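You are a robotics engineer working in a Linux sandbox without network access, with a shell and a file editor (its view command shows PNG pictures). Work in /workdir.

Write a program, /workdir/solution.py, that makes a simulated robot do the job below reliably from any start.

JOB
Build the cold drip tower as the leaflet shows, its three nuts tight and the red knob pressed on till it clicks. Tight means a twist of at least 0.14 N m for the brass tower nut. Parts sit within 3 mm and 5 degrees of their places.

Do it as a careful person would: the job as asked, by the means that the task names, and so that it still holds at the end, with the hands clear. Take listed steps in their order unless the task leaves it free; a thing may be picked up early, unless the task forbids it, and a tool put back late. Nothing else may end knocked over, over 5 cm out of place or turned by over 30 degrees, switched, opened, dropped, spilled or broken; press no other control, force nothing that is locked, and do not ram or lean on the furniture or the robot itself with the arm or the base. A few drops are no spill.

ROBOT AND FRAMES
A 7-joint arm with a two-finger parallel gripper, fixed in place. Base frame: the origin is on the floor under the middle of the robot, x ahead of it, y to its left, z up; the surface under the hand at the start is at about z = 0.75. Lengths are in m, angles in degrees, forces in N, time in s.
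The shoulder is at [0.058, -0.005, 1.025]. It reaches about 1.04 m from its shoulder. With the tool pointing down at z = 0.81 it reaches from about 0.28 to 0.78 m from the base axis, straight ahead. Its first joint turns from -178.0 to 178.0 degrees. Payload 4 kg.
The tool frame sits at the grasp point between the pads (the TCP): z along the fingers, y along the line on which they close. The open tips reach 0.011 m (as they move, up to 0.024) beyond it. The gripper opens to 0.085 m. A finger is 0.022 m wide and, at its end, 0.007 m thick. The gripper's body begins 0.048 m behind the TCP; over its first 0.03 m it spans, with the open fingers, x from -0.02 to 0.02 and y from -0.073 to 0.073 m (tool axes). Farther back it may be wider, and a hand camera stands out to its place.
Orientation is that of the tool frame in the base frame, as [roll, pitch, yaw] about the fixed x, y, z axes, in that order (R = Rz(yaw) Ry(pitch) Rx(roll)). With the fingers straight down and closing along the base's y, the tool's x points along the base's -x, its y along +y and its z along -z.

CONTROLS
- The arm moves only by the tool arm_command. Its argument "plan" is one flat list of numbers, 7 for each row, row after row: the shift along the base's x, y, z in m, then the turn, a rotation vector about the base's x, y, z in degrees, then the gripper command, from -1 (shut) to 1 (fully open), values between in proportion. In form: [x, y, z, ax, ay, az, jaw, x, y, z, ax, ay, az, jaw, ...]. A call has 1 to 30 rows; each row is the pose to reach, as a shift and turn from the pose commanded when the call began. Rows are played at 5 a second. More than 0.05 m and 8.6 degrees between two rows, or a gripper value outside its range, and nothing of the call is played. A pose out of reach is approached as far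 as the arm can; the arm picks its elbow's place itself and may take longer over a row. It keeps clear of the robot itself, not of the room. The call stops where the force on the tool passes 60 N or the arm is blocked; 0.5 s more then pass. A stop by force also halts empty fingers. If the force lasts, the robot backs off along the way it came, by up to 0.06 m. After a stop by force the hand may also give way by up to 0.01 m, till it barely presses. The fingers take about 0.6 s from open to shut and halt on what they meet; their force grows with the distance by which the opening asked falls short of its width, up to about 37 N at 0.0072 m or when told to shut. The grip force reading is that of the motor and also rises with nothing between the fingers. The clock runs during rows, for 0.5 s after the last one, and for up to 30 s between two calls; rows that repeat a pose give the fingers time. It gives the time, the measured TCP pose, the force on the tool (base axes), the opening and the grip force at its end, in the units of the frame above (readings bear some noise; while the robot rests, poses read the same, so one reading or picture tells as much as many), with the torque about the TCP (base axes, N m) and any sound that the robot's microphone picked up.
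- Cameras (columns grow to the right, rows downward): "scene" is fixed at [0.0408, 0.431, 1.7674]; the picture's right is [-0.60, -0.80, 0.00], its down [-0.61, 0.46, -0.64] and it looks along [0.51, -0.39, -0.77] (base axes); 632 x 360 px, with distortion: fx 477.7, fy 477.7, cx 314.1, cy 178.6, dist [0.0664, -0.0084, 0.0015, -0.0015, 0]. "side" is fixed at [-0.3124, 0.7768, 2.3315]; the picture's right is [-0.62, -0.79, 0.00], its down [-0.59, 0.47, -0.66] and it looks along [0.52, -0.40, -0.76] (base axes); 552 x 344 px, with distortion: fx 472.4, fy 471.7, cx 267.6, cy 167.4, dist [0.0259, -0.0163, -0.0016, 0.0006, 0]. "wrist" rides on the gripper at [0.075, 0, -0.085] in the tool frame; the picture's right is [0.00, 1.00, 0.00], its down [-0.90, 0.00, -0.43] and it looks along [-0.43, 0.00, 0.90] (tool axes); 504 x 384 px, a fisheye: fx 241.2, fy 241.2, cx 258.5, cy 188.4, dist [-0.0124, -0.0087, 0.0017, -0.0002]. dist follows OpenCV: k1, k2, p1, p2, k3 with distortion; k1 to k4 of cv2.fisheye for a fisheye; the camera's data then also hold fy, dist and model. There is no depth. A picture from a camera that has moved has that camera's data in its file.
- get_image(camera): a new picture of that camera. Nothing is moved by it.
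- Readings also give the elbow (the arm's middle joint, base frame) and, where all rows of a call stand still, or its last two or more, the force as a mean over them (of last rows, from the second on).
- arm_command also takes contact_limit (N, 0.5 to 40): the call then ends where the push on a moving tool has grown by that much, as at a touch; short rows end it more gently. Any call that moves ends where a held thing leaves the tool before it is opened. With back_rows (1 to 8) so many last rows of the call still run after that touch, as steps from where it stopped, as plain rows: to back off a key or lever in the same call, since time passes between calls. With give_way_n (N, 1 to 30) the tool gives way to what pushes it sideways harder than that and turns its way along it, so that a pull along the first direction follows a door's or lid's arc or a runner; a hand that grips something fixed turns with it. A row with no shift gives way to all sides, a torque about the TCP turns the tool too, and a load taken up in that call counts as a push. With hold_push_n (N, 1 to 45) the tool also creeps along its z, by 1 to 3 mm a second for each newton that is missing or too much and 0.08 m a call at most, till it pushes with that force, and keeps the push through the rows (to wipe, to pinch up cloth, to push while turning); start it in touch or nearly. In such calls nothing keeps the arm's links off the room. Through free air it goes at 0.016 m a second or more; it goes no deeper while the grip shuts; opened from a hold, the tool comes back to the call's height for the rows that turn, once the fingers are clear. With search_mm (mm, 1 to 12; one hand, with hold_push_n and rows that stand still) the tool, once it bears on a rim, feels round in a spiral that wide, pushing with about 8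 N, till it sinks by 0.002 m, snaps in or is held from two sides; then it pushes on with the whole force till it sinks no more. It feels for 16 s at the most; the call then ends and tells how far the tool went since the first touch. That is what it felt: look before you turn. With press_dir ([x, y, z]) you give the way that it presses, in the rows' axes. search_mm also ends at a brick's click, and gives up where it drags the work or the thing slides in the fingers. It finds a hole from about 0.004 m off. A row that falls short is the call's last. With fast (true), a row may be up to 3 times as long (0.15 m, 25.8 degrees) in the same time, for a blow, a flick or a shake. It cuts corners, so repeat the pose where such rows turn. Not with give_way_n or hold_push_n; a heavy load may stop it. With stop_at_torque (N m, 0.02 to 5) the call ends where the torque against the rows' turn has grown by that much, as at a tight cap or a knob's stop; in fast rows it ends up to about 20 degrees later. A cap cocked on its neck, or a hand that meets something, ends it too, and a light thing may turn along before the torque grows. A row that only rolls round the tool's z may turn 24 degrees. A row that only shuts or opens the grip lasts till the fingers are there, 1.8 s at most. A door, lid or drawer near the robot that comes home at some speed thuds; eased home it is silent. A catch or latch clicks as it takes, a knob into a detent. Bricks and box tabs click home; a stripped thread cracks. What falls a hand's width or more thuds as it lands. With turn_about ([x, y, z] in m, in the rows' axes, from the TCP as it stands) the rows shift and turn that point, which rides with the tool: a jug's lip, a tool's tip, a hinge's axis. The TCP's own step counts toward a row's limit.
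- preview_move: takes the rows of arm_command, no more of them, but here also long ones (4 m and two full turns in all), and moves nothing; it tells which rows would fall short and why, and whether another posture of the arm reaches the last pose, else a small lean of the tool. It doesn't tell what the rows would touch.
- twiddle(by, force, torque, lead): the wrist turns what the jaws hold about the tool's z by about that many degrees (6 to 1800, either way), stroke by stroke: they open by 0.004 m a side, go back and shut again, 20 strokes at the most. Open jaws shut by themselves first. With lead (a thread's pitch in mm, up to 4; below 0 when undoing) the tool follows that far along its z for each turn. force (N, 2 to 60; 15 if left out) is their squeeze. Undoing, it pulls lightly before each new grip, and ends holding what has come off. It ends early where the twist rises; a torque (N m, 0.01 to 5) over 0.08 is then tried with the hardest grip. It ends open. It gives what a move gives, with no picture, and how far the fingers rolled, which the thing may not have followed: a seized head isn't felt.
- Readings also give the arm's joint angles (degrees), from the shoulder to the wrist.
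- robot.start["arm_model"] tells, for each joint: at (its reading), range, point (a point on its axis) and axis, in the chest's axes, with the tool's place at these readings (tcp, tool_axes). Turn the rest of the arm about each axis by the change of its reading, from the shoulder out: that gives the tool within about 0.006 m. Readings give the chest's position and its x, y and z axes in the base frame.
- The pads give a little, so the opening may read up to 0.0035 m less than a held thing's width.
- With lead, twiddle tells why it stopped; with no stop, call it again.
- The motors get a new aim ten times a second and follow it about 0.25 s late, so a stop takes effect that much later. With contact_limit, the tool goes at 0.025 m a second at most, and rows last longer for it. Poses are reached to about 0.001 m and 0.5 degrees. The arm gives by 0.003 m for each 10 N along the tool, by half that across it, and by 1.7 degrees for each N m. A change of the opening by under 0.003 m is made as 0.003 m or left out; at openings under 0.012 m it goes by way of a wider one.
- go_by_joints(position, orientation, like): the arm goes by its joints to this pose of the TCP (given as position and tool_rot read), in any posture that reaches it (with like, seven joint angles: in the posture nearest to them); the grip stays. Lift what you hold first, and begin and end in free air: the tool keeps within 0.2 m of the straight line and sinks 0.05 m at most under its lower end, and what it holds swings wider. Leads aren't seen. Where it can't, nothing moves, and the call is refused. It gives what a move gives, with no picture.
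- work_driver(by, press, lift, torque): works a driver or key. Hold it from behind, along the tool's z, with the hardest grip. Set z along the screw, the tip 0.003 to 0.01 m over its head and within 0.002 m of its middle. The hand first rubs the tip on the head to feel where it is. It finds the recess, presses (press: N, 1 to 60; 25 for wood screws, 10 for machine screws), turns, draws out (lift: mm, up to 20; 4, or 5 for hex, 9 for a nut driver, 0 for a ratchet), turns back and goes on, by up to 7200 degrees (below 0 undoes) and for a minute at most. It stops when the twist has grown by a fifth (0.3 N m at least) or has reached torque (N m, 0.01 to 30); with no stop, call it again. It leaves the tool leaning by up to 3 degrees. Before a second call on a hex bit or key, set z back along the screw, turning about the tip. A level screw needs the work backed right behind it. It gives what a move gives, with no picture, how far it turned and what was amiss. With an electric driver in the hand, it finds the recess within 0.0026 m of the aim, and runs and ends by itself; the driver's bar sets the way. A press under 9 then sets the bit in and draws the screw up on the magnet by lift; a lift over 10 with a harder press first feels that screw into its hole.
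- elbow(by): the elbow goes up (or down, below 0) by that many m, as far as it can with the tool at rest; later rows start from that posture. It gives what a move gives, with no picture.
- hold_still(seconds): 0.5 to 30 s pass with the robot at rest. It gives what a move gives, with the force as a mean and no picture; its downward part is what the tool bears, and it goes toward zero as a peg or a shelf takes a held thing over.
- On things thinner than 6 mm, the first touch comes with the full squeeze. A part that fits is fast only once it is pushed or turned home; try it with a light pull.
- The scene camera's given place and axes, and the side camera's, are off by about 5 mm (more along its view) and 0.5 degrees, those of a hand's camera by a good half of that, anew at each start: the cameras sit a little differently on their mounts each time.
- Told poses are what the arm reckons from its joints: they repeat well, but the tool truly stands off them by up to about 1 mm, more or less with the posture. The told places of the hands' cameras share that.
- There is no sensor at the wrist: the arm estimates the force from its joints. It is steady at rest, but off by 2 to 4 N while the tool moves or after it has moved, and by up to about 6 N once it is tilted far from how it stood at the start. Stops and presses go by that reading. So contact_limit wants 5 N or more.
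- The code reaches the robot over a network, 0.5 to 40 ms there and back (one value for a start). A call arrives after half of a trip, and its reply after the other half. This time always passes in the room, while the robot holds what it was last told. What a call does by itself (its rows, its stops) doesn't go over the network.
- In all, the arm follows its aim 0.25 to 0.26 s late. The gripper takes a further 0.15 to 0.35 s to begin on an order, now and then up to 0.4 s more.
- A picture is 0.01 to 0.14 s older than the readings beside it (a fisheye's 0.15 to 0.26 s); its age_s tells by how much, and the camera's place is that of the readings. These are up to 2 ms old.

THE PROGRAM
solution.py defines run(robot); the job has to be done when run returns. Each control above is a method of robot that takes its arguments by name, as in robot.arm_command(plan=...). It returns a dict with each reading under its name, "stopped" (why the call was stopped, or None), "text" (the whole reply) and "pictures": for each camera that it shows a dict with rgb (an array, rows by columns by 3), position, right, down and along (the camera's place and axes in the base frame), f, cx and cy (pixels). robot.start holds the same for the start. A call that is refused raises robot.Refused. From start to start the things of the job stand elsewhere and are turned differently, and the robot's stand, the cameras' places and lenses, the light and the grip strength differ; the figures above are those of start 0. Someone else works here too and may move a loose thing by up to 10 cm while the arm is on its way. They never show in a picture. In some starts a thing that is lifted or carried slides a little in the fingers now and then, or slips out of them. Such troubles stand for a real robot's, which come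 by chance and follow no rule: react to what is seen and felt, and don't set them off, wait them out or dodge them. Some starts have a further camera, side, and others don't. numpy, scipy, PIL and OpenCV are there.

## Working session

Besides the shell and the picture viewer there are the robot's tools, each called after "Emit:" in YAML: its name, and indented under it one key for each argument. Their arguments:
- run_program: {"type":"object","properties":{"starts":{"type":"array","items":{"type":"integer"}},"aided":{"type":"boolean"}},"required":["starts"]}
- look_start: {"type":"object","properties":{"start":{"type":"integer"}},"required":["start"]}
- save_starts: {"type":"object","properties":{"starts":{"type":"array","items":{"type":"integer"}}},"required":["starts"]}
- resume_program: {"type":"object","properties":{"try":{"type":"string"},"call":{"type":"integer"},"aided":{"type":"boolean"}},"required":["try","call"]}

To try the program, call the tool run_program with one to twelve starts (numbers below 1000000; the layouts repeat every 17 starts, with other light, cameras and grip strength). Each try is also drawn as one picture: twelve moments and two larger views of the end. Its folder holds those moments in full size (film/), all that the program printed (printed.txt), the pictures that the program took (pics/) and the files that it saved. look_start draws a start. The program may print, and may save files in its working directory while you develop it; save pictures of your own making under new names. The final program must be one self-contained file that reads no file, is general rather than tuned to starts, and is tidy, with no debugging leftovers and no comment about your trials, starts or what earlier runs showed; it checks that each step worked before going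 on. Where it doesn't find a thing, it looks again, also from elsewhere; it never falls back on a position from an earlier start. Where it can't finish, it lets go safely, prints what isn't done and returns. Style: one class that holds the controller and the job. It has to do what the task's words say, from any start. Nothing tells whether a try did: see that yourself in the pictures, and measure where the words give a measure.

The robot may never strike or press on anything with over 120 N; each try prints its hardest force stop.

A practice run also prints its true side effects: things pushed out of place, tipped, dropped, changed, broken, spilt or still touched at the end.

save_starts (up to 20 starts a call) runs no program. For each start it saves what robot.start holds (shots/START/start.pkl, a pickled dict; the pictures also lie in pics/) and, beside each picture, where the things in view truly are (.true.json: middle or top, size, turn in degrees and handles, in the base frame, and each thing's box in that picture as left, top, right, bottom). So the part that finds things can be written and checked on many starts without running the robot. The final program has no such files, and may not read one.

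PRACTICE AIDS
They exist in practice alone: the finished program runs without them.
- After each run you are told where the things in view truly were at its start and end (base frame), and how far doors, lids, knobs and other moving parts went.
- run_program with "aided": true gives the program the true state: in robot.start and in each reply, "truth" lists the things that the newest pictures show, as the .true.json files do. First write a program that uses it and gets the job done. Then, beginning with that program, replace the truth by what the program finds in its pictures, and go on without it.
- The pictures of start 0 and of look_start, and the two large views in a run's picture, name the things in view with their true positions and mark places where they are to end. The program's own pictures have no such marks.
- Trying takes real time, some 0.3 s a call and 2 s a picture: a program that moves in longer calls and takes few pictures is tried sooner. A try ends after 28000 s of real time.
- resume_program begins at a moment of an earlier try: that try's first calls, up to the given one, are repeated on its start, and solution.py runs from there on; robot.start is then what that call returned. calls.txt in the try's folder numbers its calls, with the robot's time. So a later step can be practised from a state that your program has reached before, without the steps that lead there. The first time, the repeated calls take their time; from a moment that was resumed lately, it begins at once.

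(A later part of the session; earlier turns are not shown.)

```bash
cd /workdir && ls && wc -l src/*.py dev/devtail.py && cat build.sh && cat dev/devtail.py
```

```text
__pycache__
build.sh
dev
exp
mk.sh
old
pics
runs
shots
solution.py
src
start0
tmp
   111 src/00_head.py
   137 src/05_picture.py
   201 src/10_parts.py
   246 src/20_arm.py
   259 src/30_eye.py
   108 src/35_survey.py
   103 src/36_fallen.py
   131 src/40_plan.py
   348 src/50_job.py
   131 dev/devtail.py
  1775 total
#!/bin/sh
# ./build.sh -> final program; ./build.sh dev -> with logging subclass
cd /workdir && cat src/*.py > solution.py && [ -n "$1" ] && cat dev/devtail.py >> solution.py
python3 -c "import ast;ast.parse(open('/workdir/solution.py').read())" && wc -l /workdir/solution.py


import pickle, time, traceback
FULL = True
LAY = False
STRESS = 0
DROPS, MORE = [], 0
np.set_printoptions(suppress=True, linewidth=200, precision=1)
NAMES = {'tower base': BASE, 'wooden pillar': PILLAR, 'ring shelf': SHELF, 'banded carafe': CARAFE, 'carafe funnel': FUNNEL, 'amber grounds glass': AMBER,
         'steel filter': FILTER, 'spreader dish': DISH, 'blue water glass': BLUE, 'valve needle': NEEDLE, 'wooden lid': LID}


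class Spy:
    def __init__(s, robot): s.r = robot; s.start = robot.start; s.Refused = robot.Refused; s.last = None; s.n = 0
    def __getattr__(s, name):
        def call(**k):
            s.last = getattr(s.r, name)(**k); s.n += 1; return s.last
        return call


class Dev(TowerBuilder):
    def __init__(s, robot):
        super().__init__(Spy(robot)); s.file = open('log.pks', 'wb'); s.out = open('dev.txt', 'w'); s.looks = 0; s.tag = ''; s.t0 = time.time(); s.truth = []; s.known = set(robot.start);  s.rng = np.random.default_rng(int(abs(robot.start['position'][0]) * 1e4))
        s.drops = list(DROPS) + list(s.rng.choice(['shelf', 'nut', 'filter', 'dish', 'lid', 'knob', 'funnel'], MORE, replace=False))
    def say(s, *a): print("%4.0f" % s.now["clock"], *[str(x).replace("the force on the tool changed by as much as was asked; the commanded pose now lies on the row's line, as far along as the tool got", "TOUCH") for x in a], file=s.out, flush=True)
    def take(s, reply):
        super().take(reply)
        extra = [l for l in reply['text'].split('\n') if l.split(':')[0] not in s.known and not l.startswith(("joints allow", "strokes", "mean force"))]
        extra = [l for l in extra if not l.startswith('stops so far')]
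        if 'heard' in reply['text']: extra.append(repr(reply.get('heard')))
        if extra: s.say('      >', ' | '.join(extra).replace('; the commanded pose is now the measured one', '')[:260], 'foot' if s.held else 'tcp', (s.held.p if s.held else s.p) * 1e3, 'F', s.force, 'w%.1f' % (s.width * 1e3))
    def state(s):
        return [(t.kind.name, t.p.copy(), t.R.copy(), t.placed, t is s.held) for t in s.things]
    def look(s):
        v = super().look(); r = s.robot.last; s.truth = r.get('truth') or []; s.looks += 1
        pickle.dump(dict(n=s.looks, tag=s.tag, q=s.now['joint angles'], position=s.now['position'], tool_rot=s.now['tool_rot'], opening=s.now['opening'], pic=r['pictures']['wrist'],
                         truth=s.truth, things=s.state(), mount=s.mount.copy(), grip=s.grip and (s.grip.p, s.grip.R), traced=s.traced, clock=s.now['clock']), s.file); s.file.flush()
        s.view = v; return v
    def true(s, t):
        c = [x for x in s.truth if NAMES.get(x['name']) is t.kind]
        if not c: return ''
        mid = t.p + t.R @ ([.0155, 0, .006] if t.kind is SHELF else [0, 0, t.kind.height / 2])
        x = min(c, key=lambda x: np.linalg.norm(x['centre'] - mid)); e = x['centre'] - mid
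        if t.kind is SHELF: e = x['centre'] - .0155 * level(x['yaw'] + 90.) - t.p - t.R[:, 2] * .006
        return 'TRUE-EST %s tilt %s%s' % (e * 1e3, x['tilt'], ' yaw %.1f' % wrap(x['yaw'] + 90 - bearing(t.R[:, 0]), 120) if t.kind.three_armed else '')
    def align(s, group, views, reach=5 * MM):
        p, R = group[0].p, group[0].R; a = super().align(group, views, reach); t = group[0]
        s.say('   #%d confirm' % s.looks, t.kind.name, len(group), 'agree %.2f' % a, 'moved', (t.p - p)[:2] * 1e3, '%.1f' % turn_between(R, t.R)[2], s.true(t)); return a
    def bear_down(s, **k):
        p = s.p; super().bear_down(**k); s.say('      BEAR', 'search' if k else '', (s.p - p) * 1e3, 'foot %.1f' % (s.held.p[2] * 1e3), 'F', s.force)
    def find_in_hand(s, view):
        t = s.held; p, R = t.p, t.R; a = s.agreement([t], [view])[0]; super().find_in_hand(view)
        s.say('      in hand agree %.2f>%.2f' % (a, s.agreement([t], [view])[0]), 'moved', (t.p - p) * 1e3, 'turn(tool)', turn_between(R, t.R) @ s.R, 'w%.1f' % (s.width * 1e3), s.true(t))
    def survey(s):
        s.tag = 'survey'; s.say('SURVEY from #%d' % (s.looks + 1))
        try: super().survey()
        except RuntimeError as e: s.say('MISHAP in survey', e); raise
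        s.say('   mount', np.round(s.mount * [1e3, 1e3, 1e3, 10, 10, 10], 1), 'base %.3f' % span(s.base.p - s.shoulder), ' '.join('%s %.2f' % (t.kind.name[:4], t.merit) for t in s.things if not t.placed and t is not s.rack))
    def pick(s, thing, station):
        s.tag = 'pick'; s.say('PICK', thing.kind.name, thing.p[:2] * 1e3, 'lean %.0f gap %.1f' % (np.degrees(np.arctan2(station.R[2, 0], -station.R[2, 2])), station.gap * 1e3), np.degrees(station.q).round(), 'real %.0f call %d' % (time.time() - s.t0, s.robot.n))
        super().pick(thing, station); s.tag = 'held'; s.say('      gripped', s.true(thing.home and Record(kind=thing.kind, p=thing.home.p, R=thing.R)), 'traced', len(s.traced), 'grip-plan', (s.grip.p - station.grip.p) * 1e3)
        s.tag = 'lifted'; v = s.look(); s.tag = 'held'; s.say('      #%d lifted agree %.2f' % (s.looks, s.agreement([thing], [v])[0]), s.true(thing))
    def inspect(s, part):
        s.tag = 'inspect'; super().inspect(part)
    def descend(s, goal, lowest):
        super().descend(goal, lowest)
        if not s.now['stopped']: s.say('      down to', (s.held.p - goal.p) * 1e3)
    def draw_out(s, goal):
        ok = super().draw_out(goal); s.say('   NOTE draw_out', ok); return ok
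    def sight_tower(s, view, support):
        p = support.p; super().sight_tower(view, support)
        s.say('   #%d sight agree %.2f' % (s.looks, s.agreement(s.tower(), [view])[0]), support.kind.name, 'agree %.2f' % s.agreement([support], [view])[0], 'moved', (support.p - p)[:2] * 1e3, 'off base', (support.p - s.base.p)[:2] * 1e3, s.true(support))
    def hop(s, goal):
        s.say('      HOP from', (s.held.p - goal.p) * 1e3); ok = super().hop(goal); s.say('      HOP', ok, (s.held.p - goal.p) * 1e3); return ok
    def find_fallen(s, views, levels):
        s.tag = 'fallen'; s.say('   FALLEN', s.dropped.kind.name, 'lost at', s.dropped.p * 1e3, 'from #%d' % (s.looks + 1)); super().find_fallen(views, levels)
        t = s.dropped; s.say('   FALLEN found', any(x is t for x in s.things), 'merit %.2f' % t.merit, 'yaw %.0f' % bearing(t.R[:, 2]), middle_of(t) * 1e3, 'tilt %.1f' % np.degrees(np.arccos(t.R[2, 2])), s.true(t))
    def follow(s, route, spheres, columns):
        if s.held and s.held.kind.name in s.drops:
            s.drops.remove(s.held.kind.name); path = s.filled_in(route, 0.01); k = max(int(len(path) * s.rng.uniform(0.05, 0.6)), 12)
            super().follow(list(path[:k]), spheres, columns); s.say('DROP', s.held.kind.name, s.held.p * 1e3)
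            s.set_jaws(s.width + 0.012); s.rest(); s.set_jaws(0); raise RuntimeError('dropped on purpose')
        super().follow(route, spheres, columns)
    def line_up(s, goal, height, *a):
        if STRESS and goal.support is not None and not hasattr(goal, 'err'):
            goal.err = STRESS * MM * level(s.rng.uniform(0, 360)); goal.p = goal.p + goal.err; s.say('      stress', goal.err @ s.R * 1e3)
        super().line_up(goal, height, *a)
    def tighten(s):
        if FULL: super().tighten(); s.say('   NUT', s.now['stopped'], s.now['fingers rolled'], s.faults)
    def sink(s, goal):
        ok = super().sink(goal); s.say('   sink', ok, 'off', (s.held.p - goal.p) * 1e3, 'F', s.force); return ok
    def let_go(s, goal):
        s.tag = 'after'; goal.p = goal.p - getattr(goal, 'err', 0); return super().let_go(goal)
    def drag(s, haul, station):
        s.tag = 'drag'; s.say('DRAG', haul.shift * 1e3, 'gap %.1f' % (station.gap * 1e3), 'off %.0f' % wrap(bearing(station.R[:, 1]) - bearing(haul.shift), 180), np.degrees(station.q).round()); super().drag(haul, station)
    def go_by_joints(s, q):
        q0 = s.q; ok = super().go_by_joints(q); s.say('      by joints', ok, np.degrees(q - q0).round()); return ok
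    def next_job(s):
        try: super().next_job()
        except RuntimeError as e: s.say('MISHAP', e); raise
    def free_hand(s):
        try: super().free_hand()
        except RuntimeError as e: s.say('MISHAP in recovery', e); raise


def lay(d):
    d.survey()
    for part in [KNOB, NUT, CARAFE, BLUE, NUT, KNOB, NEEDLE]:
        try:
            things = d.loose(part); choice = None
            for _ in range(30):
                spot = d.free_spot(Record(**{**vars(things[0]), 'kind': LID}), [(*(d.base.p + d.rng.normal(0, .2, 3))[:2], .1, 0) for _ in range(5)]); R = lying(part, spot.p, TABLE, d.rng.uniform(0, 360))[1]
                spot = d.spot_for(part, spot.p + UP * (part.radius + MM + 0.014 * (part is NEEDLE)) - R[:, 2] * part.height / 2, R); spot.rise = 0.06
                choice = d.choose(things, grips_from_side(part) if part is not NEEDLE else grips_for(part, (50, 60, 70)), spot)
                if choice: break
            if not choice: d.say('NOTE cannot lay', part.name); continue
            d.pick(*choice); d.carry(spot); d.descend(spot, spot.p[2] - 2 * MM); t = d.let_go(spot); d.say('DROP laid', part.name, middle_of(t) * 1e3, bearing(R[:, 2]))
            d.things = [x for x in d.things if x is not t]; d.dropped = t; d.survey()
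            for t in filter(lies, d.loose(part)): d.say('NOTE restage', d.restage(t))
            d.dropped = None
        except RuntimeError as e:
            d.say('MISHAP', e)
            try: d.free_hand(); d.survey()
            except RuntimeError as e: d.give_up()


def run(robot):
    d = Dev(robot)
    try: lay(d) if LAY else d.work()
    except Exception: d.say(traceback.format_exc()); print(traceback.format_exc()[-600:])
    d.say('END real %.0f' % (time.time() - d.t0))
```

```bash
cd /workdir && cat src/36_fallen.py
```

```text
    # ------------------------------------------------------------------ finding what has fallen

    def changed_places(self, overview):
        """Where the fixed camera's picture differs most from all that it showed before the mishap."""
        change = np.min([np.linalg.norm(overview - other, axis=2) for other in (self.first_overview, *self.before)], 0)
        camera = self.robot.start["pictures"]["scene"]
        rays = (MAP + UP * (TABLE + 0.01) - camera["position"]) @ np.array([camera[k] for k in ("right", "down", "along")]).T
        flat = rays[..., :2] / rays[..., 2:]
        pixels = flat * (1 + camera["dist"][0] * span(flat)[..., None] ** 2) * camera["f"] + (camera["cx"], camera["cy"])
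        likely = cv2.GaussianBlur(lookup(np.float32(np.minimum(change, 0.4)), pixels), (0, 0), 4) * self.top
        if self.dropped:
            likely *= np.clip(1.2 - span(MAP - self.dropped.p) / FALL_RANGE, 0.3, 1)
        self.paint(likely, self.columns([self.base, self.rack]), 0, 0)
        self.paint(likely, [(*self.base.p[:2], 0, 0)], 0.04, 0)
        return [MAP[cell] for cell in self.peaks(likely, 4, 0.05)]

    def sweep(self, part, spot, views, floor, tilt):
        """A part that rests at this tilt on this floor, in the place near a spot and with the heading that fit best."""
        size = int((np.hypot(part.radius, part.height / 2) + 0.012) / MM)
        headings = np.arange(0, 360 if 0 < tilt < 180 else 120 if part.three_armed else 1, 250 // size)
        things = [resting(part, spot, floor, tilt, heading) for heading in headings]
        middle, outline = middle_of(things[0]), own_outline(things[0])
        p, R = np.array([thing.p for thing in things]), np.array([thing.R for thing in things])
        steps = np.arange(-size - SWEEP_REACH, size + SWEEP_REACH + 1) * MM
        plane = middle + np.stack(np.meshgrid(steps, steps, [0.0]), -1)[:, :, 0]
        total, count = np.zeros((len(things), 2 * SWEEP_REACH + 1, 2 * SWEEP_REACH + 1)), np.full(len(things), 6)
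        for view in views:
            pixels = project(view, plane)
            field = edge_field(lookup(view.image, pixels), lookup(view.mask, pixels, cv2.INTER_NEAREST) == 2)
            points, _, _, facing = trace(view, outline, p, R)
            rays = np.array([points, points + 0.1 * MM * outline[:, 3:6] @ np.swapaxes(R, 1, 2)]) - view.eye
            here, ahead = view.eye - middle + rays * (middle - view.eye)[2] / rays[..., 2:]
            cells = np.clip(np.round(here / MM).astype(int) + size, 0, 2 * size)
            waves = level(2 * bearing(ahead - here) + 180)[..., :2] * facing[..., None]
            for i in range(len(things)):
                figure = np.zeros((2 * size + 1, 2 * size + 1, 2), np.float32)
                np.add.at(figure, (cells[i, :, 1], cells[i, :, 0]), waves[i])
                total[i] += cv2.matchTemplate(field, cv2.GaussianBlur(figure, (0, 0), 0.7), cv2.TM_CCORR)
            count += facing.sum(1)
        best, row, column = np.unravel_index((total / count[:, None, None]).argmax(), total.shape)
        things[best].p += np.array([column - SWEEP_REACH, row - SWEEP_REACH, 0]) * MM
        self.fit([[things[best]]], views, ON_TABLE)
        return things[best]

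    def leaning(self, thing, views):
        """The same thing fitted at any height and slant, by ever finer trials of chance about its middle."""
        thing, chance = Record(**vars(thing)), np.random.default_rng(0)
        for scale in np.geomspace(3, 0.3, 6):
            motions = np.vstack([np.zeros(6), chance.normal(0, scale, (200, 6)) @ ANY_WAY])
            motions[:, :3] -= np.cross(np.radians(motions[:, 3:]), middle_of(thing) - thing.p)
            displace([thing], motions[self.agreement([thing], views, motions).argmax()])
        self.fit([[thing]], views, ANY_WAY)
        thing.p = thing.p + UP * max(TABLE - floor_of(thing), 0)
        return thing

    def readings(self, part, spot, views):
        """Each way in which a part may rest near a spot, on the table, the rack or the base, with its merit.

        It counts against a reading if it runs along edges that were there from the first and are not the part's own."""
        floors = [TABLE] + [TABLE + thing.kind.solids[0, 3] for thing in (self.rack, self.base)
                            if span(thing.p - spot) < thing.kind.radius + SWEEP_REACH * MM]
        columns = self.columns()
        for floor, tilt in itertools.product(floors, (0, *part.tilts)):
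            flat = self.sweep(part, spot, views, floor, tilt)
            touches = any(np.any(span(columns - own) < columns[:, 2] + own[2]) for own in columns_of(flat))
            for thing in [flat, self.leaning(flat, views)] if touches else [flat] * (floor == TABLE):
                thing.merit = self.merit(thing, views) + LYING_ALLOWANCE * lies(thing) - LEANING_DOUBT * (thing is not flat)
                if not any(start.kind is part and span(start.p - middle_of(thing)) < 0.02 for start in self.first_things):
                    thing.merit -= 1.5 * max(self.agreement([thing], self.nearest(self.first_views, spot))[0] - 0.2, 0)
                yield thing

    def look_for(self, parts, spot):
        """Looks closely at a spot for any of these parts, and takes note of the likeliest if it is likely enough."""
        views = self.views_round(spot, max(part.height for part in parts))
        found = [thing for part in parts for thing in self.readings(part, spot, views)] if views else []
        found = [thing for thing in found if thing.merit > max(thing.kind.least_merit, FALLEN_MERIT)]
        self.things += sorted(found, key=lambda thing: -thing.merit)[:1]
        return bool(found)

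    def find_fallen(self, overview):
        """Looks again at the stray parts, then for those that are missing wherever the table has changed.

        A part that was dropped and seems to stand again may yet turn out to lie."""
        doubtful = [thing for thing in self.things if thing.stray and not thing.placed]
        if self.dropped and self.dropped.kind in ON_THE_TABLE and self.dropped.kind.tilts:
            alike = [thing for thing in self.loose(self.dropped.kind) if not thing.stray]
            doubtful += sorted(alike, key=lambda thing: thing.merit)[:not self.missing(self.dropped.kind)]
        for thing in doubtful:
            self.forget(thing)
            if not self.look_for([thing.kind], middle_of(thing)) and not thing.stray:
                self.things.append(thing)
        spots = self.changed_places(overview)
        if self.dropped:
            spots.insert(2, middle_of(self.dropped))
        for spot in spots:
            wanted = list(filter(self.missing, [PILLAR, NEEDLE, *ON_THE_TABLE]))
            if wanted:
                self.look_for(wanted, spot)
        if self.dropped and self.missing(self.dropped.kind):
            raise RuntimeError("the %s that fell is not to be seen" % self.dropped.kind.name)
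        self.dropped = None
```

```bash
cd /workdir && cat src/00_head.py src/05_picture.py
```

```text
"""Builds the cold drip tower of the leaflet, guided by the wrist camera and by touch.

Lengths are in m and angles in degrees, except joint angles, which are in radians.
"""
import contextlib
import itertools
from types import SimpleNamespace as Record

import cv2
import numpy as np
from scipy.spatial.transform import Rotation

MM = 0.001
UP = np.array([0.0, 0.0, 1.0])
TABLE = 0.75
FULL_WIDTH = 0.085
HAND_LENGTH = 0.31


def unit(v):
    return v / (np.linalg.norm(v, axis=-1, keepdims=True) + 1e-12)


def level(angle):
    """Horizontal unit vectors at these compass angles."""
    a = np.radians(angle)
    return np.stack([np.cos(a), np.sin(a), 0 * a], -1)


def bearing(v):
    return np.degrees(np.arctan2(v[..., 1], v[..., 0]))


def span(v):
    """Horizontal length."""
    return np.hypot(v[..., 0], v[..., 1])


def wrap(angle, period=360.0):
    return (angle + period / 2) % period - period / 2


def turn(vector):
    return Rotation.from_rotvec(vector, degrees=True).as_matrix()


def turn_between(R0, R1):
    return Rotation.from_matrix(R1 @ np.swapaxes(R0, -1, -2)).as_rotvec(degrees=True)


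def squared(R, like):
    """The axes R, tipped a little so that their z runs like that of the others."""
    return turn(np.degrees(np.cross(R[:, 2], like[:, 2]))) @ R


def aim(heading, lean):
    """Tool axes with the camera on the heading's side and the fingers leaning that way."""
    heading, lean = np.broadcast_arrays(np.asarray(heading, float), np.radians(lean)[...])
    z = level(heading) * np.sin(lean)[..., None] - UP * np.cos(lean)[..., None]
    y = level(heading - 90)
    return np.stack([np.cross(y, z), y, z], -1)


def at_height(p, z):
    return np.array([p[0], p[1], z])


def balls(corner, opposite, radius):
    """Spheres (x, y, z, radius) that fill a box."""
    axes = []
    for low, high in np.sort([corner, opposite], 0).T:
        room = max(high - low - 2 * radius, 0)
        axes.append((low + high - room) / 2 + np.linspace(0, room, int(np.ceil(room / radius / 1.3)) + 1))
    return np.array([(*c, radius) for c in itertools.product(*axes)])


def link(start, end, half_depth, radius):
    """Spheres that fill a finger link running between two (y, z) points of the tool frame."""
    count = int(np.ceil(np.linalg.norm(np.subtract(end, start)) / radius / 1.3)) + 1
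    across = balls((-half_depth, 0, 0), (half_depth, 0, 0), radius)[:, 0]
    return np.array([(x, y, z, radius) for y, z in np.linspace(start, end, count) for x in across])


def tip_reach(width):
    """How far the fingertips stand beyond the TCP at this opening."""
    return np.sqrt(0.05715 ** 2 - (width / 2 - 0.0049) ** 2) - 0.032


def hand_shape(width):
    """The hand at this opening as spheres in the tool frame."""
    half, tip = width / 2 / MM, tip_reach(width) / MM
    knee = (half + 26, tip - 48)
    root = (np.interp(half, [0, 9.5, 31], [57, 60, 64]), np.interp(half, [0, 9.5, 31, 42.5], [-66, -72, -85, -92]))
    finger = np.vstack([
        balls((-11, half, tip - 38), (11, half + 7, tip), 3.5),
        link((half + 9, tip - 23), (half + 9, tip - 38), 11, 4.5),
        link((half + 8, tip - 46), knee, 13.5, 6.5),
        link(knee, root, 13.5, 6.5),
        link(root, (34, -92), 13.5, 7),
        link((half + 8, tip - 52), (13, -84), 19.5, 6)])
    body = np.vstack([
        balls((-20, -22, -49), (20, 22, -80), 8),
        balls((-30, -42, -80), (30, 42, -106), 13),
        balls((-55, -16, -86), (-30, 16, -122), 7),
        balls((33, -45, -150), (72, 45, -172), 11),
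        [(82, y, -101, 16) for y in (-4, 4)],
        [(x, y, z, 8) for x, z in np.linspace((37, -123), (72, -108), 5) for y in (-6, 6)],
        [(0, 0, z, 38.5) for z in range(-122, -240, -16)],
        [(0, 0, z, 48) for z in range(-250, -340, -22)]])
    return np.vstack([finger, finger * [1, -1, 1, 1], body]) * MM

def remounted(view, mount):
    """The same view from a camera that is shifted and turned by this much, in its own axes."""
    return Record(**{**vars(view), "eye": view.eye + view.R @ mount[:3], "R": view.R @ turn(mount[3:])})


def project(view, points):
    x, y, z = np.moveaxis((points - view.eye) @ view.R, -1, 0)
    off_axis = np.hypot(x, y) + 1e-12
    angle = np.minimum(np.arctan2(off_axis, z), 1.5)
    scale = angle * np.polyval([*view.dist[::-1], 1], angle ** 2) / off_axis
    return np.stack([x * scale, y * scale], -1) * view.f + view.centre


def lookup(image, pixels, method=cv2.INTER_LINEAR):
    """Values of an image at a two-dimensional array of pixel places; zero outside it."""
    return cv2.remap(image, pixels.astype(np.float32), None, method)


def edge_field(image, clear):
    """Cosine and sine of twice the edge normal's angle, fading to zero where there is no edge."""
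    dx, dy = cv2.Scharr(image, -1, 1, 0) / 32, cv2.Scharr(image, -1, 0, 1) / 32
    xx, yy, xy = (dx * dx).sum(2), (dy * dy).sum(2), (dx * dy).sum(2)
    grain = np.median((xx + yy)[clear]) if clear.any() else 0
    return np.dstack([xx - yy, 2 * xy]) * (clear / (xx + yy + 4 * grain + 3))[..., None].astype(np.float32)


def nearest_edges(view, pixels, normals, reach):
    """How far along its normal each pixel is from a marked edge, and whether there is one in reach."""
    steps = np.arange(-reach - 1.25, reach + 1.3, 0.25)
    profile = lookup(view.image, pixels[:, None] + steps[:, None] * normals[:, None], cv2.INTER_CUBIC)
    slope = np.linalg.norm(profile[:, 6:] - profile[:, :-6], axis=2)
    before, here, after, steps = slope[:, :-2], slope[:, 1:-1], slope[:, 2:], steps[4:-4]
    merit = np.where((here >= before) & (here > after), np.sqrt(here) * np.exp(-(steps / reach) ** 2), 0)
    best = np.arange(len(pixels)), merit.argmax(1)
    fraction = (before - after)[best] / np.minimum(before - 2 * here + after, -1e-6)[best] / 2
    return steps[best[1]] + 0.25 * fraction, np.where(merit[best] > 0, np.clip(here[best] / 12 - 0.4, 0, 1), 0)


def trace(view, outline, p, R):
    """For a stack of poses: an outline's points, their pixels and normals, and which face the camera."""
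    points, along, facing = (outline[:, i:i + 3] @ np.swapaxes(R, 1, 2) for i in (0, 3, 6))
    points, girth = points + p[:, None], outline[:, 9:]
    side = np.cross(along, view.eye - points)
    ratio = np.minimum(np.abs(girth) / np.linalg.norm(side, axis=2, keepdims=True), 1)
    points = points + np.abs(girth) * ratio * np.cross(unit(side), along) + girth * np.sqrt(1 - ratio ** 2) * unit(side)
    pixels = project(view, points)
    normals = unit(project(view, points + 0.1 * MM * along) - pixels)[..., ::-1] * [1, -1]
    return points, pixels, normals, ((facing * unit(view.eye - points)).sum(2) > -0.02) & (ratio[..., 0] < 0.6)


def circle(radius, z, centre=(0, 0), angles=None, solid=False):
    """Outline rows (point, tangent, facing, girth) of a level circle; sizes in mm.

    A circle low on a solid part shows only on the side that faces the camera."""
    if angles is None:
        angles = np.linspace(0, 360, int(np.clip(2.4 * radius, 14, 60)), endpoint=False)
    out = level(np.asarray(angles, float))
    return np.hstack([(radius * out + (*centre, z)) * MM, np.cross(UP, out), out * solid, 0 * out[:, :1]])


def wall(radius, low, high, centre=(0, 0), spacing=6):
    """Outline rows of the two flanks of an upright cylinder; sizes in mm."""
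    heights = np.linspace(low, high, int((high - low) / spacing) + 2)
    return np.array([(*centre, z, *UP / MM, 0, 0, 0, girth) for z in heights for girth in (-radius, radius)]) * MM


def faced(outline, way):
    """An outline that shows only from a part's top (1) or foot (-1), or from that side as well."""
    return outline + np.r_[np.zeros(6), way * UP, 0]


def drum(radius, low, high):
    """The outline of a cylinder as it shows from any side: its flanks, lower rim and upper rim; sizes in mm."""
    flanks = wall(radius, low + 1, high - 1, spacing=np.clip((high - low) / 25, 1.2, 3))
    return [flanks, faced(circle(radius, low, solid=True), -1), faced(circle(radius, high, solid=True), 1)]


def turned(outline, R):
    return np.hstack([outline[:, i:i + 3] @ R.T for i in (0, 3, 6)] + [outline[:, 9:]])


def tilt_of(thing):
    """The angle by which a thing is off upright."""
    return np.degrees(np.arctan2(span(thing.R[:, 2]), thing.R[2, 2]))


def lies(thing):
    return tilt_of(thing) > 35 and len(thing.kind.flanks) > 0


def own_outline(thing):
    return np.vstack(thing.kind.flanks) if lies(thing) else thing.kind.outline


def joint_outline(group):
    """The outline of several things together, about the first one's foot."""
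    return np.vstack([turned(own_outline(thing), thing.R) + [*thing.p - group[0].p, *[0] * 7] for thing in group])


def displace(group, motion):
    """Shifts several things together and turns them about the first one's foot."""
    pivot, R = group[0].p, turn(motion[3:])
    for thing in group:
        thing.p, thing.R = pivot + R @ (thing.p - pivot) + motion[:3], R @ thing.R


def middle_of(thing):
    return thing.p + thing.R[:, 2] * thing.kind.height / 2


def columns_of(thing):
    """A thing, standing or not, as upright cylinders (x, y, radius, top)."""
    (x, y, radius, top), slant, columns = thing.kind.solids.T, span(thing.R[:, 2]), []
    for share in np.linspace(1, 0, 1 + lies(thing) + int(slant * thing.kind.height / 0.008)):
        spots = thing.p + np.c_[x, y, top * share] @ thing.R.T
        columns.append(np.c_[spots[:, :2], radius, spots[:, 2] + radius * slant])
    return np.vstack(columns)


def floor_of(thing):
    """The height of a thing's lowest point."""
    rims = np.vstack(thing.kind.flanks or [circle(thing.kind.radius / MM, 0)])
    return thing.p[2] + (rims[:, :3] @ thing.R[2]).min()


def spheres_of(kind):
    """A part as spheres about its foot."""
    found = []
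    for x, y, radius, top in kind.solids:
        size = min(radius, 0.006)
        for z in np.linspace(size, max(top - size, size), int(top / size / 1.6) + 1):
            for ring in np.arange(radius - size, -MM, -1.6 * size):
                angles = np.linspace(0, 360, int(5 * ring / size) + 2)[1:]
                found += [(*centre, size) for centre in (x, y, z) + ring * level(angles)]
    return np.array(found)
```

```bash
cd /workdir && cat src/10_parts.py
```

```text
ROD_CIRCLE = 0.062
LEAST_MERIT, CLOSE_MERIT, FALLEN_MERIT = 0.25, 0.35, 0.45
THIRDS = np.array([0.0, 120.0, 240.0])
ROD_SPOTS = ROD_CIRCLE / MM * level(THIRDS)[:, :2]


def kind(name, count, solids, outline, rings=(), face=None, tint=None, grip=(0, 0, 0), least_merit=LEAST_MERIT, **more):
    """A kind of part; sizes in mm, from the middle of its foot.

    solids: upright cylinders (x, y, radius, top) that contain it. outline: the edges that it shows.
    rings: the circles (radius, height) by which it is first found. face: points that show its tint.
    grip: the width between the pads, their height, and how far the fingertips reach past that.
    least_merit: how well it must match to count as found."""
    solids = np.array(solids, float) * MM
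    width, grip_height, grip_depth = np.array(grip) * MM
    return Record(**{
        "name": name, "count": count, "solids": solids, "outline": np.vstack(outline), "rings": np.array(rings) * MM,
        "face": face, "tint": tint, "width": width, "grip_height": grip_height, "grip_depth": grip_depth,
        "height": solids[:, 3].max(), "radius": (span(solids) + solids[:, 2]).max(), "stands_at": TABLE,
        "glass": False, "three_armed": False, "turns": np.arange(0, 360, 5.0),
        "tint_spread": (0.28, 0.12, 0.14), "least_merit": least_merit, "flanks": [], "tilts": (), **more})


def may_topple(part, tilts, holds, flanks):
    """Adds to a kind the tilts at which it can lie, the heights at which it is then held, and its outline so."""
    part.tilts, part.holds, part.flanks = tilts, np.array(holds) * MM, flanks


def thing_at(part, p, R=np.eye(3), stray=False):
    """A thing of this kind; a stray one has been found after a fall."""
    return Record(kind=part, p=p, R=R, placed=False, stray=stray, merit=0)


def shelf_outline():
    arm = np.vstack([
        circle(44, 12, angles=np.arange(26, 95, 5.2)), circle(3.7, 12, (62, 0)),
        circle(13, 12, (62, 0), np.arange(-75, 76, 15)),
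        [np.r_[np.array([x, side * (19.2 - x / 10), 12]) * MM, unit(np.array([10, -side, 0])), 0, 0, 0, 0]
         for x in (47, 52, 57) for side in (-1, 1)]])
    return [circle(24.3, 12)] + [turned(arm, turn(UP * angle)) for angle in THIRDS]


BASE = kind("base", 1, [(0, 0, 80, 16), (0, 0, 38, 22)] + [(*spot, 3, 254) for spot in ROD_SPOTS],
            [circle(79.4, 15), circle(33.1, 20.7), circle(38.1, 20.7)]
            + [row for spot in ROD_SPOTS for row in (wall(2.75, 30, 251, spot, 9), circle(2.35, 254, spot))],
            [(79.4, 15), (33.1, 20), (38.1, 20)], three_armed=True)
SHELF = kind("shelf", 2, [(0, 0, 44, 12)] + [(*spot * k, 13.5, 12) for spot in ROD_SPOTS for k in (0.75, 1)],
             shelf_outline(), [(24.3, 12), (44, 12)], grip=(20, 10, 7), least_merit=0.5, three_armed=True, turns=THIRDS)
PILLAR = kind("pillar", 6, [(0, 0, 9, 100)],
              [circle(8.8, 100), circle(3.4, 100), wall(8.7, 10, 95, spacing=9), circle(8.7, 0, solid=True)],
              [(8.8, 100), (3.4, 100)], grip=(17.5, 88, 14), least_merit=0.36, stands_at=TABLE + 0.01)
CARAFE = kind("carafe", 1, [(0, 0, 31.7, 62), (0, 0, 26, 70)],
              [circle(25.9, 70), circle(23.2, 70), circle(31.9, 51), circle(31.9, 38)],
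              [(25.9, 70), (31.9, 51), (31.9, 38)], circle(31.5, 44), (-0.33, 0.13, 0.03), (63, 50, 14), glass=True)
FUNNEL = kind("funnel", 1, [(0, 0, 28, 17)], [circle(28.1, 17)],
              [(28.1, 17)], circle(20, 15), (-0.16, 0.7, 0.47), (56, 14.7, 6), 0.4)
DISH = kind("dish", 1, [(0, 0, 30.5, 14.5)], [circle(30.5, 14.5)],
            [(30.5, 14.5)], circle(14, 6), (0.5, 0.14, 0.04), (60, 11, 7), 0.45)
LID = kind("lid", 1, [(0, 0, 31, 16)], [circle(31.1, 16), circle(3.9, 16)],
           [(31.1, 16), (3.9, 16)], circle(18, 16), (-0.1, 0.31, 0.24), (63, 13, 5), 0.38)
AMBER = kind("amber glass", 1, [(0, 0, 28, 62)], [circle(28, 62), circle(25.2, 62), circle(28, 14), wall(28, 20, 56)],
             [(28, 62), (28, 14)], circle(15, 30), (-0.28, 0.29, 0.4), (55, 50, 12), glass=True)
BLUE = kind("blue glass", 1, [(0, 0, 31.9, 78)],
            [circle(31.9, 78), circle(29, 78), circle(31.6, 14), wall(31.6, 20, 72), circle(7.9, 19.6)],
            [(31.6, 78), (31.6, 14)], circle(18, 40), (-0.13, -0.17, -0.3), (63.5, 64, 12), 0.15, glass=True)
FILTER = kind("filter", 1, [(0, 0, 19.5, 4), (0, 0, 5.6, 54)],
              [circle(19.4, 4), circle(5.4, 54, angles=np.arange(0, 360, 12)), wall(1.8, 14, 42, spacing=4)],
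              [(19.4, 4), (5.4, 54)], circle(12, 4), (0.08, 0.08, -0.05), (11.5, 50, 7))
NUT = kind("nut", 3, [(0, 0, 10.5, 14.8)], [circle(10.5, 14.8), circle(3.2, 14.8), wall(10.5, 6, 12)],
           [(10.5, 12)], circle(6.8, 14.8), (0, 0.2, 0.42), (21, 11.5, 8), 0.32, tint_spread=(0.28, 0.12, 0.3))
KNOB = kind("knob", 1, [(0, 0, 9.6, 14)], [circle(9.3, 14), circle(9.6, 0.5, solid=True), wall(9.6, 3, 10)],
            [(9.4, 12)], circle(4.5, 14), (-0.12, 0.62, 0.39), (19.3, 11.5, 8), 0.32)
NEEDLE = kind("needle", 1, [(0, 0, 3.5, 100), (0, 0, 6.5, 32)],
              [circle(3.3, 100), wall(3.4, 42, 97, spacing=5), circle(6.3, 30)],
              [], wall(0, 45, 95), (-0.55, 0.06, 0.38), (7, 92, 8), 0.15, stands_at=TABLE + 0.012)
RACK = kind("rack", 1, [(x, y, 27, 10) for x in range(-50, 101, 25) for y in (-25, 25)]
            + [(x, y, 5, 35) for x in (-50, 0, 50) for y in (-26, 26)] + [(98, 0, 12, 28)], [circle(11, 26, (98, 0))])
ROD = kind("rod", 3, [(0, 0, 3, 254)], [wall(2.75, 30, 251)], grip=(6, 50, 16), turns=np.zeros(1))
LOOKALIKES = [[SHELF], [CARAFE, FUNNEL, DISH, LID, AMBER, BLUE], [FILTER, NUT, KNOB]]
ON_THE_TABLE = sum(LOOKALIKES, [])
NEEDLE_SPOT = 0.098

may_topple(PILLAR, (90,), (55, 70, 88), drum(8.7, 0, 100))
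may_topple(CARAFE, (90,), (40, 50), drum(31.9, 38, 51) + drum(31.7, 0, 60)[:2] + [circle(25.9, 70)])
may_topple(AMBER, (90,), (40, 50), drum(28, 14, 62) + drum(23, 0, 14)[:2])
may_topple(BLUE, (90,), (50, 64), drum(31.7, 20, 78) + drum(23, 0, 20)[:2])
may_topple(FILTER, (106,), (49,), drum(19.4, 0, 4)[1:] + drum(1.8, 13, 43)[:1] + drum(5.5, 44, 54))
may_topple(NEEDLE, (92,), (55, 72, 92), drum(3.3, 34, 100) + drum(6, 17, 33) + drum(3, 2, 16)[:2])
may_topple(KNOB, (90, 180), (10, 7, 4), drum(9.6, 0, 14) + [faced(circle(3.4, 0), -1)])
may_topple(NUT, (51, 90, 180), (11, 8, 5), drum(10.5, 5, 14.8) + [
    faced(circle(3.2, 14.8), 1), *(faced(rows, -1) for rows in (circle(3.2, 0), *drum(6.5, 0, 5)[:2]))])


def step(part, on, seat, entry, leans, rod=None, offsets=(0,)):
    """A step of the leaflet: the part, what centres it, the height of its foot when home and when it first
    meets the tower, the hand's leans that suit it, and which rod it goes on, counted from the farthest."""
    return Record(kind=part, on=on, seat=TABLE + seat * MM, entry=TABLE + entry * MM, leans=leans, rod=rod,
                  offsets=np.array(offsets) * MM)


STEPS = [
    step(CARAFE, BASE, 16, 23, (-5, 0, -10, 5), offsets=(0, 4, -4)),
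    step(FUNNEL, CARAFE, 79, 86, (-5, 0, -10, 5), offsets=(0, 4, -4)),
    *[step(PILLAR, BASE, 16, 254, (58, 64, 52, 70), rod) for rod in range(3)],
    step(SHELF, BASE, 116, 254, (0, 5, -5, 10, -10)),
    step(AMBER, SHELF, 114, 128, (0, 5, -5, 10), offsets=(0, 4, -4)),
    step(FILTER, AMBER, 118, 176, (0, 4, -4)),
    step(DISH, AMBER, 173, 176, (0, 8, 15)),
    *[step(PILLAR, BASE, 128, 254, (25, 35, 45), rod) for rod in range(3)],
    step(SHELF, BASE, 228, 254, (15, 10, 20, 25)),
    *[step(NUT, BASE, 245.5, 254, (0,), rod) for rod in range(3)],
    step(BLUE, SHELF, 220, 240, (10, 0, 20, 30)),
    step(NEEDLE, BLUE, 224, 240, (0, 8, 15, 25)),
    step(LID, BLUE, 292.3, 298, (10, 0, 20)),
    step(KNOB, NEEDLE, 314.4, 324, (0, 8, 15))]

ON_TABLE = np.diag([3 * MM, 3 * MM, 0, 0, 0, 3])[[0, 1, 5]]
SHELF_PLAY = ([4 * MM, 0, 0, 0, 0, 0], 5), ([0, 4 * MM, 0, 0, 0, 0], 5), ([0, 0, 0, 0, 0, 14], 10)
ANY_WAY = np.diag([2 * MM, 2 * MM, 2 * MM, 2, 2, 2])
FALL_RANGE, SWEEP_REACH, LYING_ALLOWANCE, LEANING_DOUBT = 0.5, 45, 0.1, 0.06
MOUNT_DOUBT = np.diag([3 * MM, 3 * MM, 7 * MM, 0.4, 0.4, 0.4])
OPPONENTS = np.array([[1 / 3, 1, 0.5], [1 / 3, -1, 0.5], [1 / 3, 0, -1]])
ARM_ROOM = 0.56
FARTHEST_ROD, BASE_DISTANCE = 0.645, 0.56
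NUT_HOME, NUT_TORQUE, NUT_PITCH, NUT_LEAST_TURN = TABLE + 0.24, 0.2, 1.0, 1400
KNOB_HOME = TABLE + 0.3096
LEAST_AGILITY = 0.035
ROUTE_HEIGHTS = [(0, 0), (0.95, 0), (0, 0.95), (0.95, 0.95), (1.12, 0), (0, 1.12), (1.12, 0.95), (0.95, 1.12),
                 (1.12, 1.12), (1.2, 1.2), (1.27, 1.27)]
LEAST_GAP = 2 * MM
HOPS = np.vstack([1.5 * level(np.arange(0, 720, 120) + [0, 0, 0, 60, 60, 60]), 3 * level(np.arange(12) * 150.0)]) * MM
SIGHT_LINE = np.array([(75 * k, 0, -85 * k, 7) for k in np.linspace(0.25, 1, 10)]) * MM
PICK_SPARE, PLACE_SPARE, ROD_SPARE = 16 * MM, 8 * MM, 25 * MM
CELL = 2 * MM
MAP = np.stack(np.meshgrid(np.arange(-0.4, 1.1, CELL), np.arange(-1.05, 1.05, CELL), [0.0]), -1)[:, :, 0]
PATCH = np.stack(np.meshgrid(*[np.arange(-45, 46) * CELL] * 2, [0.0]), -1)[:, :, 0]


def cell_of(points):
    return (points[..., :2] - MAP[0, 0, :2]) / CELL


def match_ring(edges, radius):
    """For each cell of the map, how well the edges run along a circle round it."""
    band, angle = np.exp(-((span(PATCH) - radius) / CELL / 0.8) ** 2), np.radians(2 * bearing(PATCH))
    return sum(cv2.filter2D(edges[..., k], -1, band * wave / band.sum())
               for k, wave in enumerate((np.cos(angle), np.sin(angle))))


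def resting(part, spot, floor, tilt, heading):
    """A part that rests on a floor with its middle over a spot, tilted towards this heading."""
    thing = thing_at(part, np.zeros(3), turn(UP * heading) @ turn([0, tilt, 0]), stray=True)
    thing.p = at_height(spot - middle_of(thing), floor - floor_of(thing))
    return thing


def place(p, R, rise, entry=None, support=None, around=(), slack=0.0):
    """A pose for a part's foot, with a free way this high over it.

    entry: the height at which it first meets something. around: the things that it goes into.
    slack: how far short of it the part may be let go."""
    return Record(p=p, R=R, rise=rise, entry=p[2] if entry is None else entry, support=support, around=list(around),
                  slack=slack)


def grips_from_side(thing, spot):
    """Ways to take a part that lies to a spot, with the fingertips just clear of the floor at both ends."""
    part, grips = thing.kind, []
    ends = [(thing, 0), (thing_at(part, spot.p, spot.R), spot.slack)]
    halfway = (tilt_of(thing) + tilt_of(spot)) / 2
    for more, (rank, height) in itertools.product(range(-40, 41, 10), enumerate(part.holds)):
        R, depth = aim(0, halfway + more), part.grip_depth
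        for end, slack in ends:
            lean = np.radians(tilt_of(end) - halfway - more)
            room = end.p[2] + height * end.R[2, 2] - floor_of(end) + slack - 2.5 * MM
            depth = min(depth, (room - 0.011 * abs(np.sin(lean))) / max(np.cos(lean), 0.1))
        if depth > -4 * MM:
            p = UP * height - R[:, 2] * (tip_reach(part.width) - depth)
            grips.append(Record(p=p, R=R, cost=(0.5 * rank + 0.03 * abs(more)) * MM - depth))
    return grips


def grips_for(part, leans, offsets=(0,)):
    """Ways to hold a part, as TCP poses in its own frame.

    A shelf is held by its ring, and a rod with the pads facing the way that it is to be dragged."""
    spots = [(np.zeros(3), 0, 0)]
    if part is SHELF:
        spots = [(0.034 * level(60 + off), 60 + off + side, 0.1 * abs(off))
                 for off in range(-18, 19, 6) for side in (90, -90)]
    if part is ROD:
        spots = [(np.zeros(3), side + off, 0.1 * abs(off)) for off in range(-50, 51, 10) for side in (90, -90)]
    grips = []
    for (rank, lean), offset, (spot, heading, cost) in itertools.product(enumerate(leans), offsets, spots):
        R = aim(heading, lean)
        height = max(part.grip_height, 3 * MM - part.grip_depth * R[2, 2] + 0.011 * abs(R[2, 0]))
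        p = spot + UP * height - R @ [offset, 0, tip_reach(part.width) - part.grip_depth]
        grips.append(Record(p=p, R=R, cost=(cost + 0.5 * rank) * MM + 0.2 * abs(offset)))
    return grips
```

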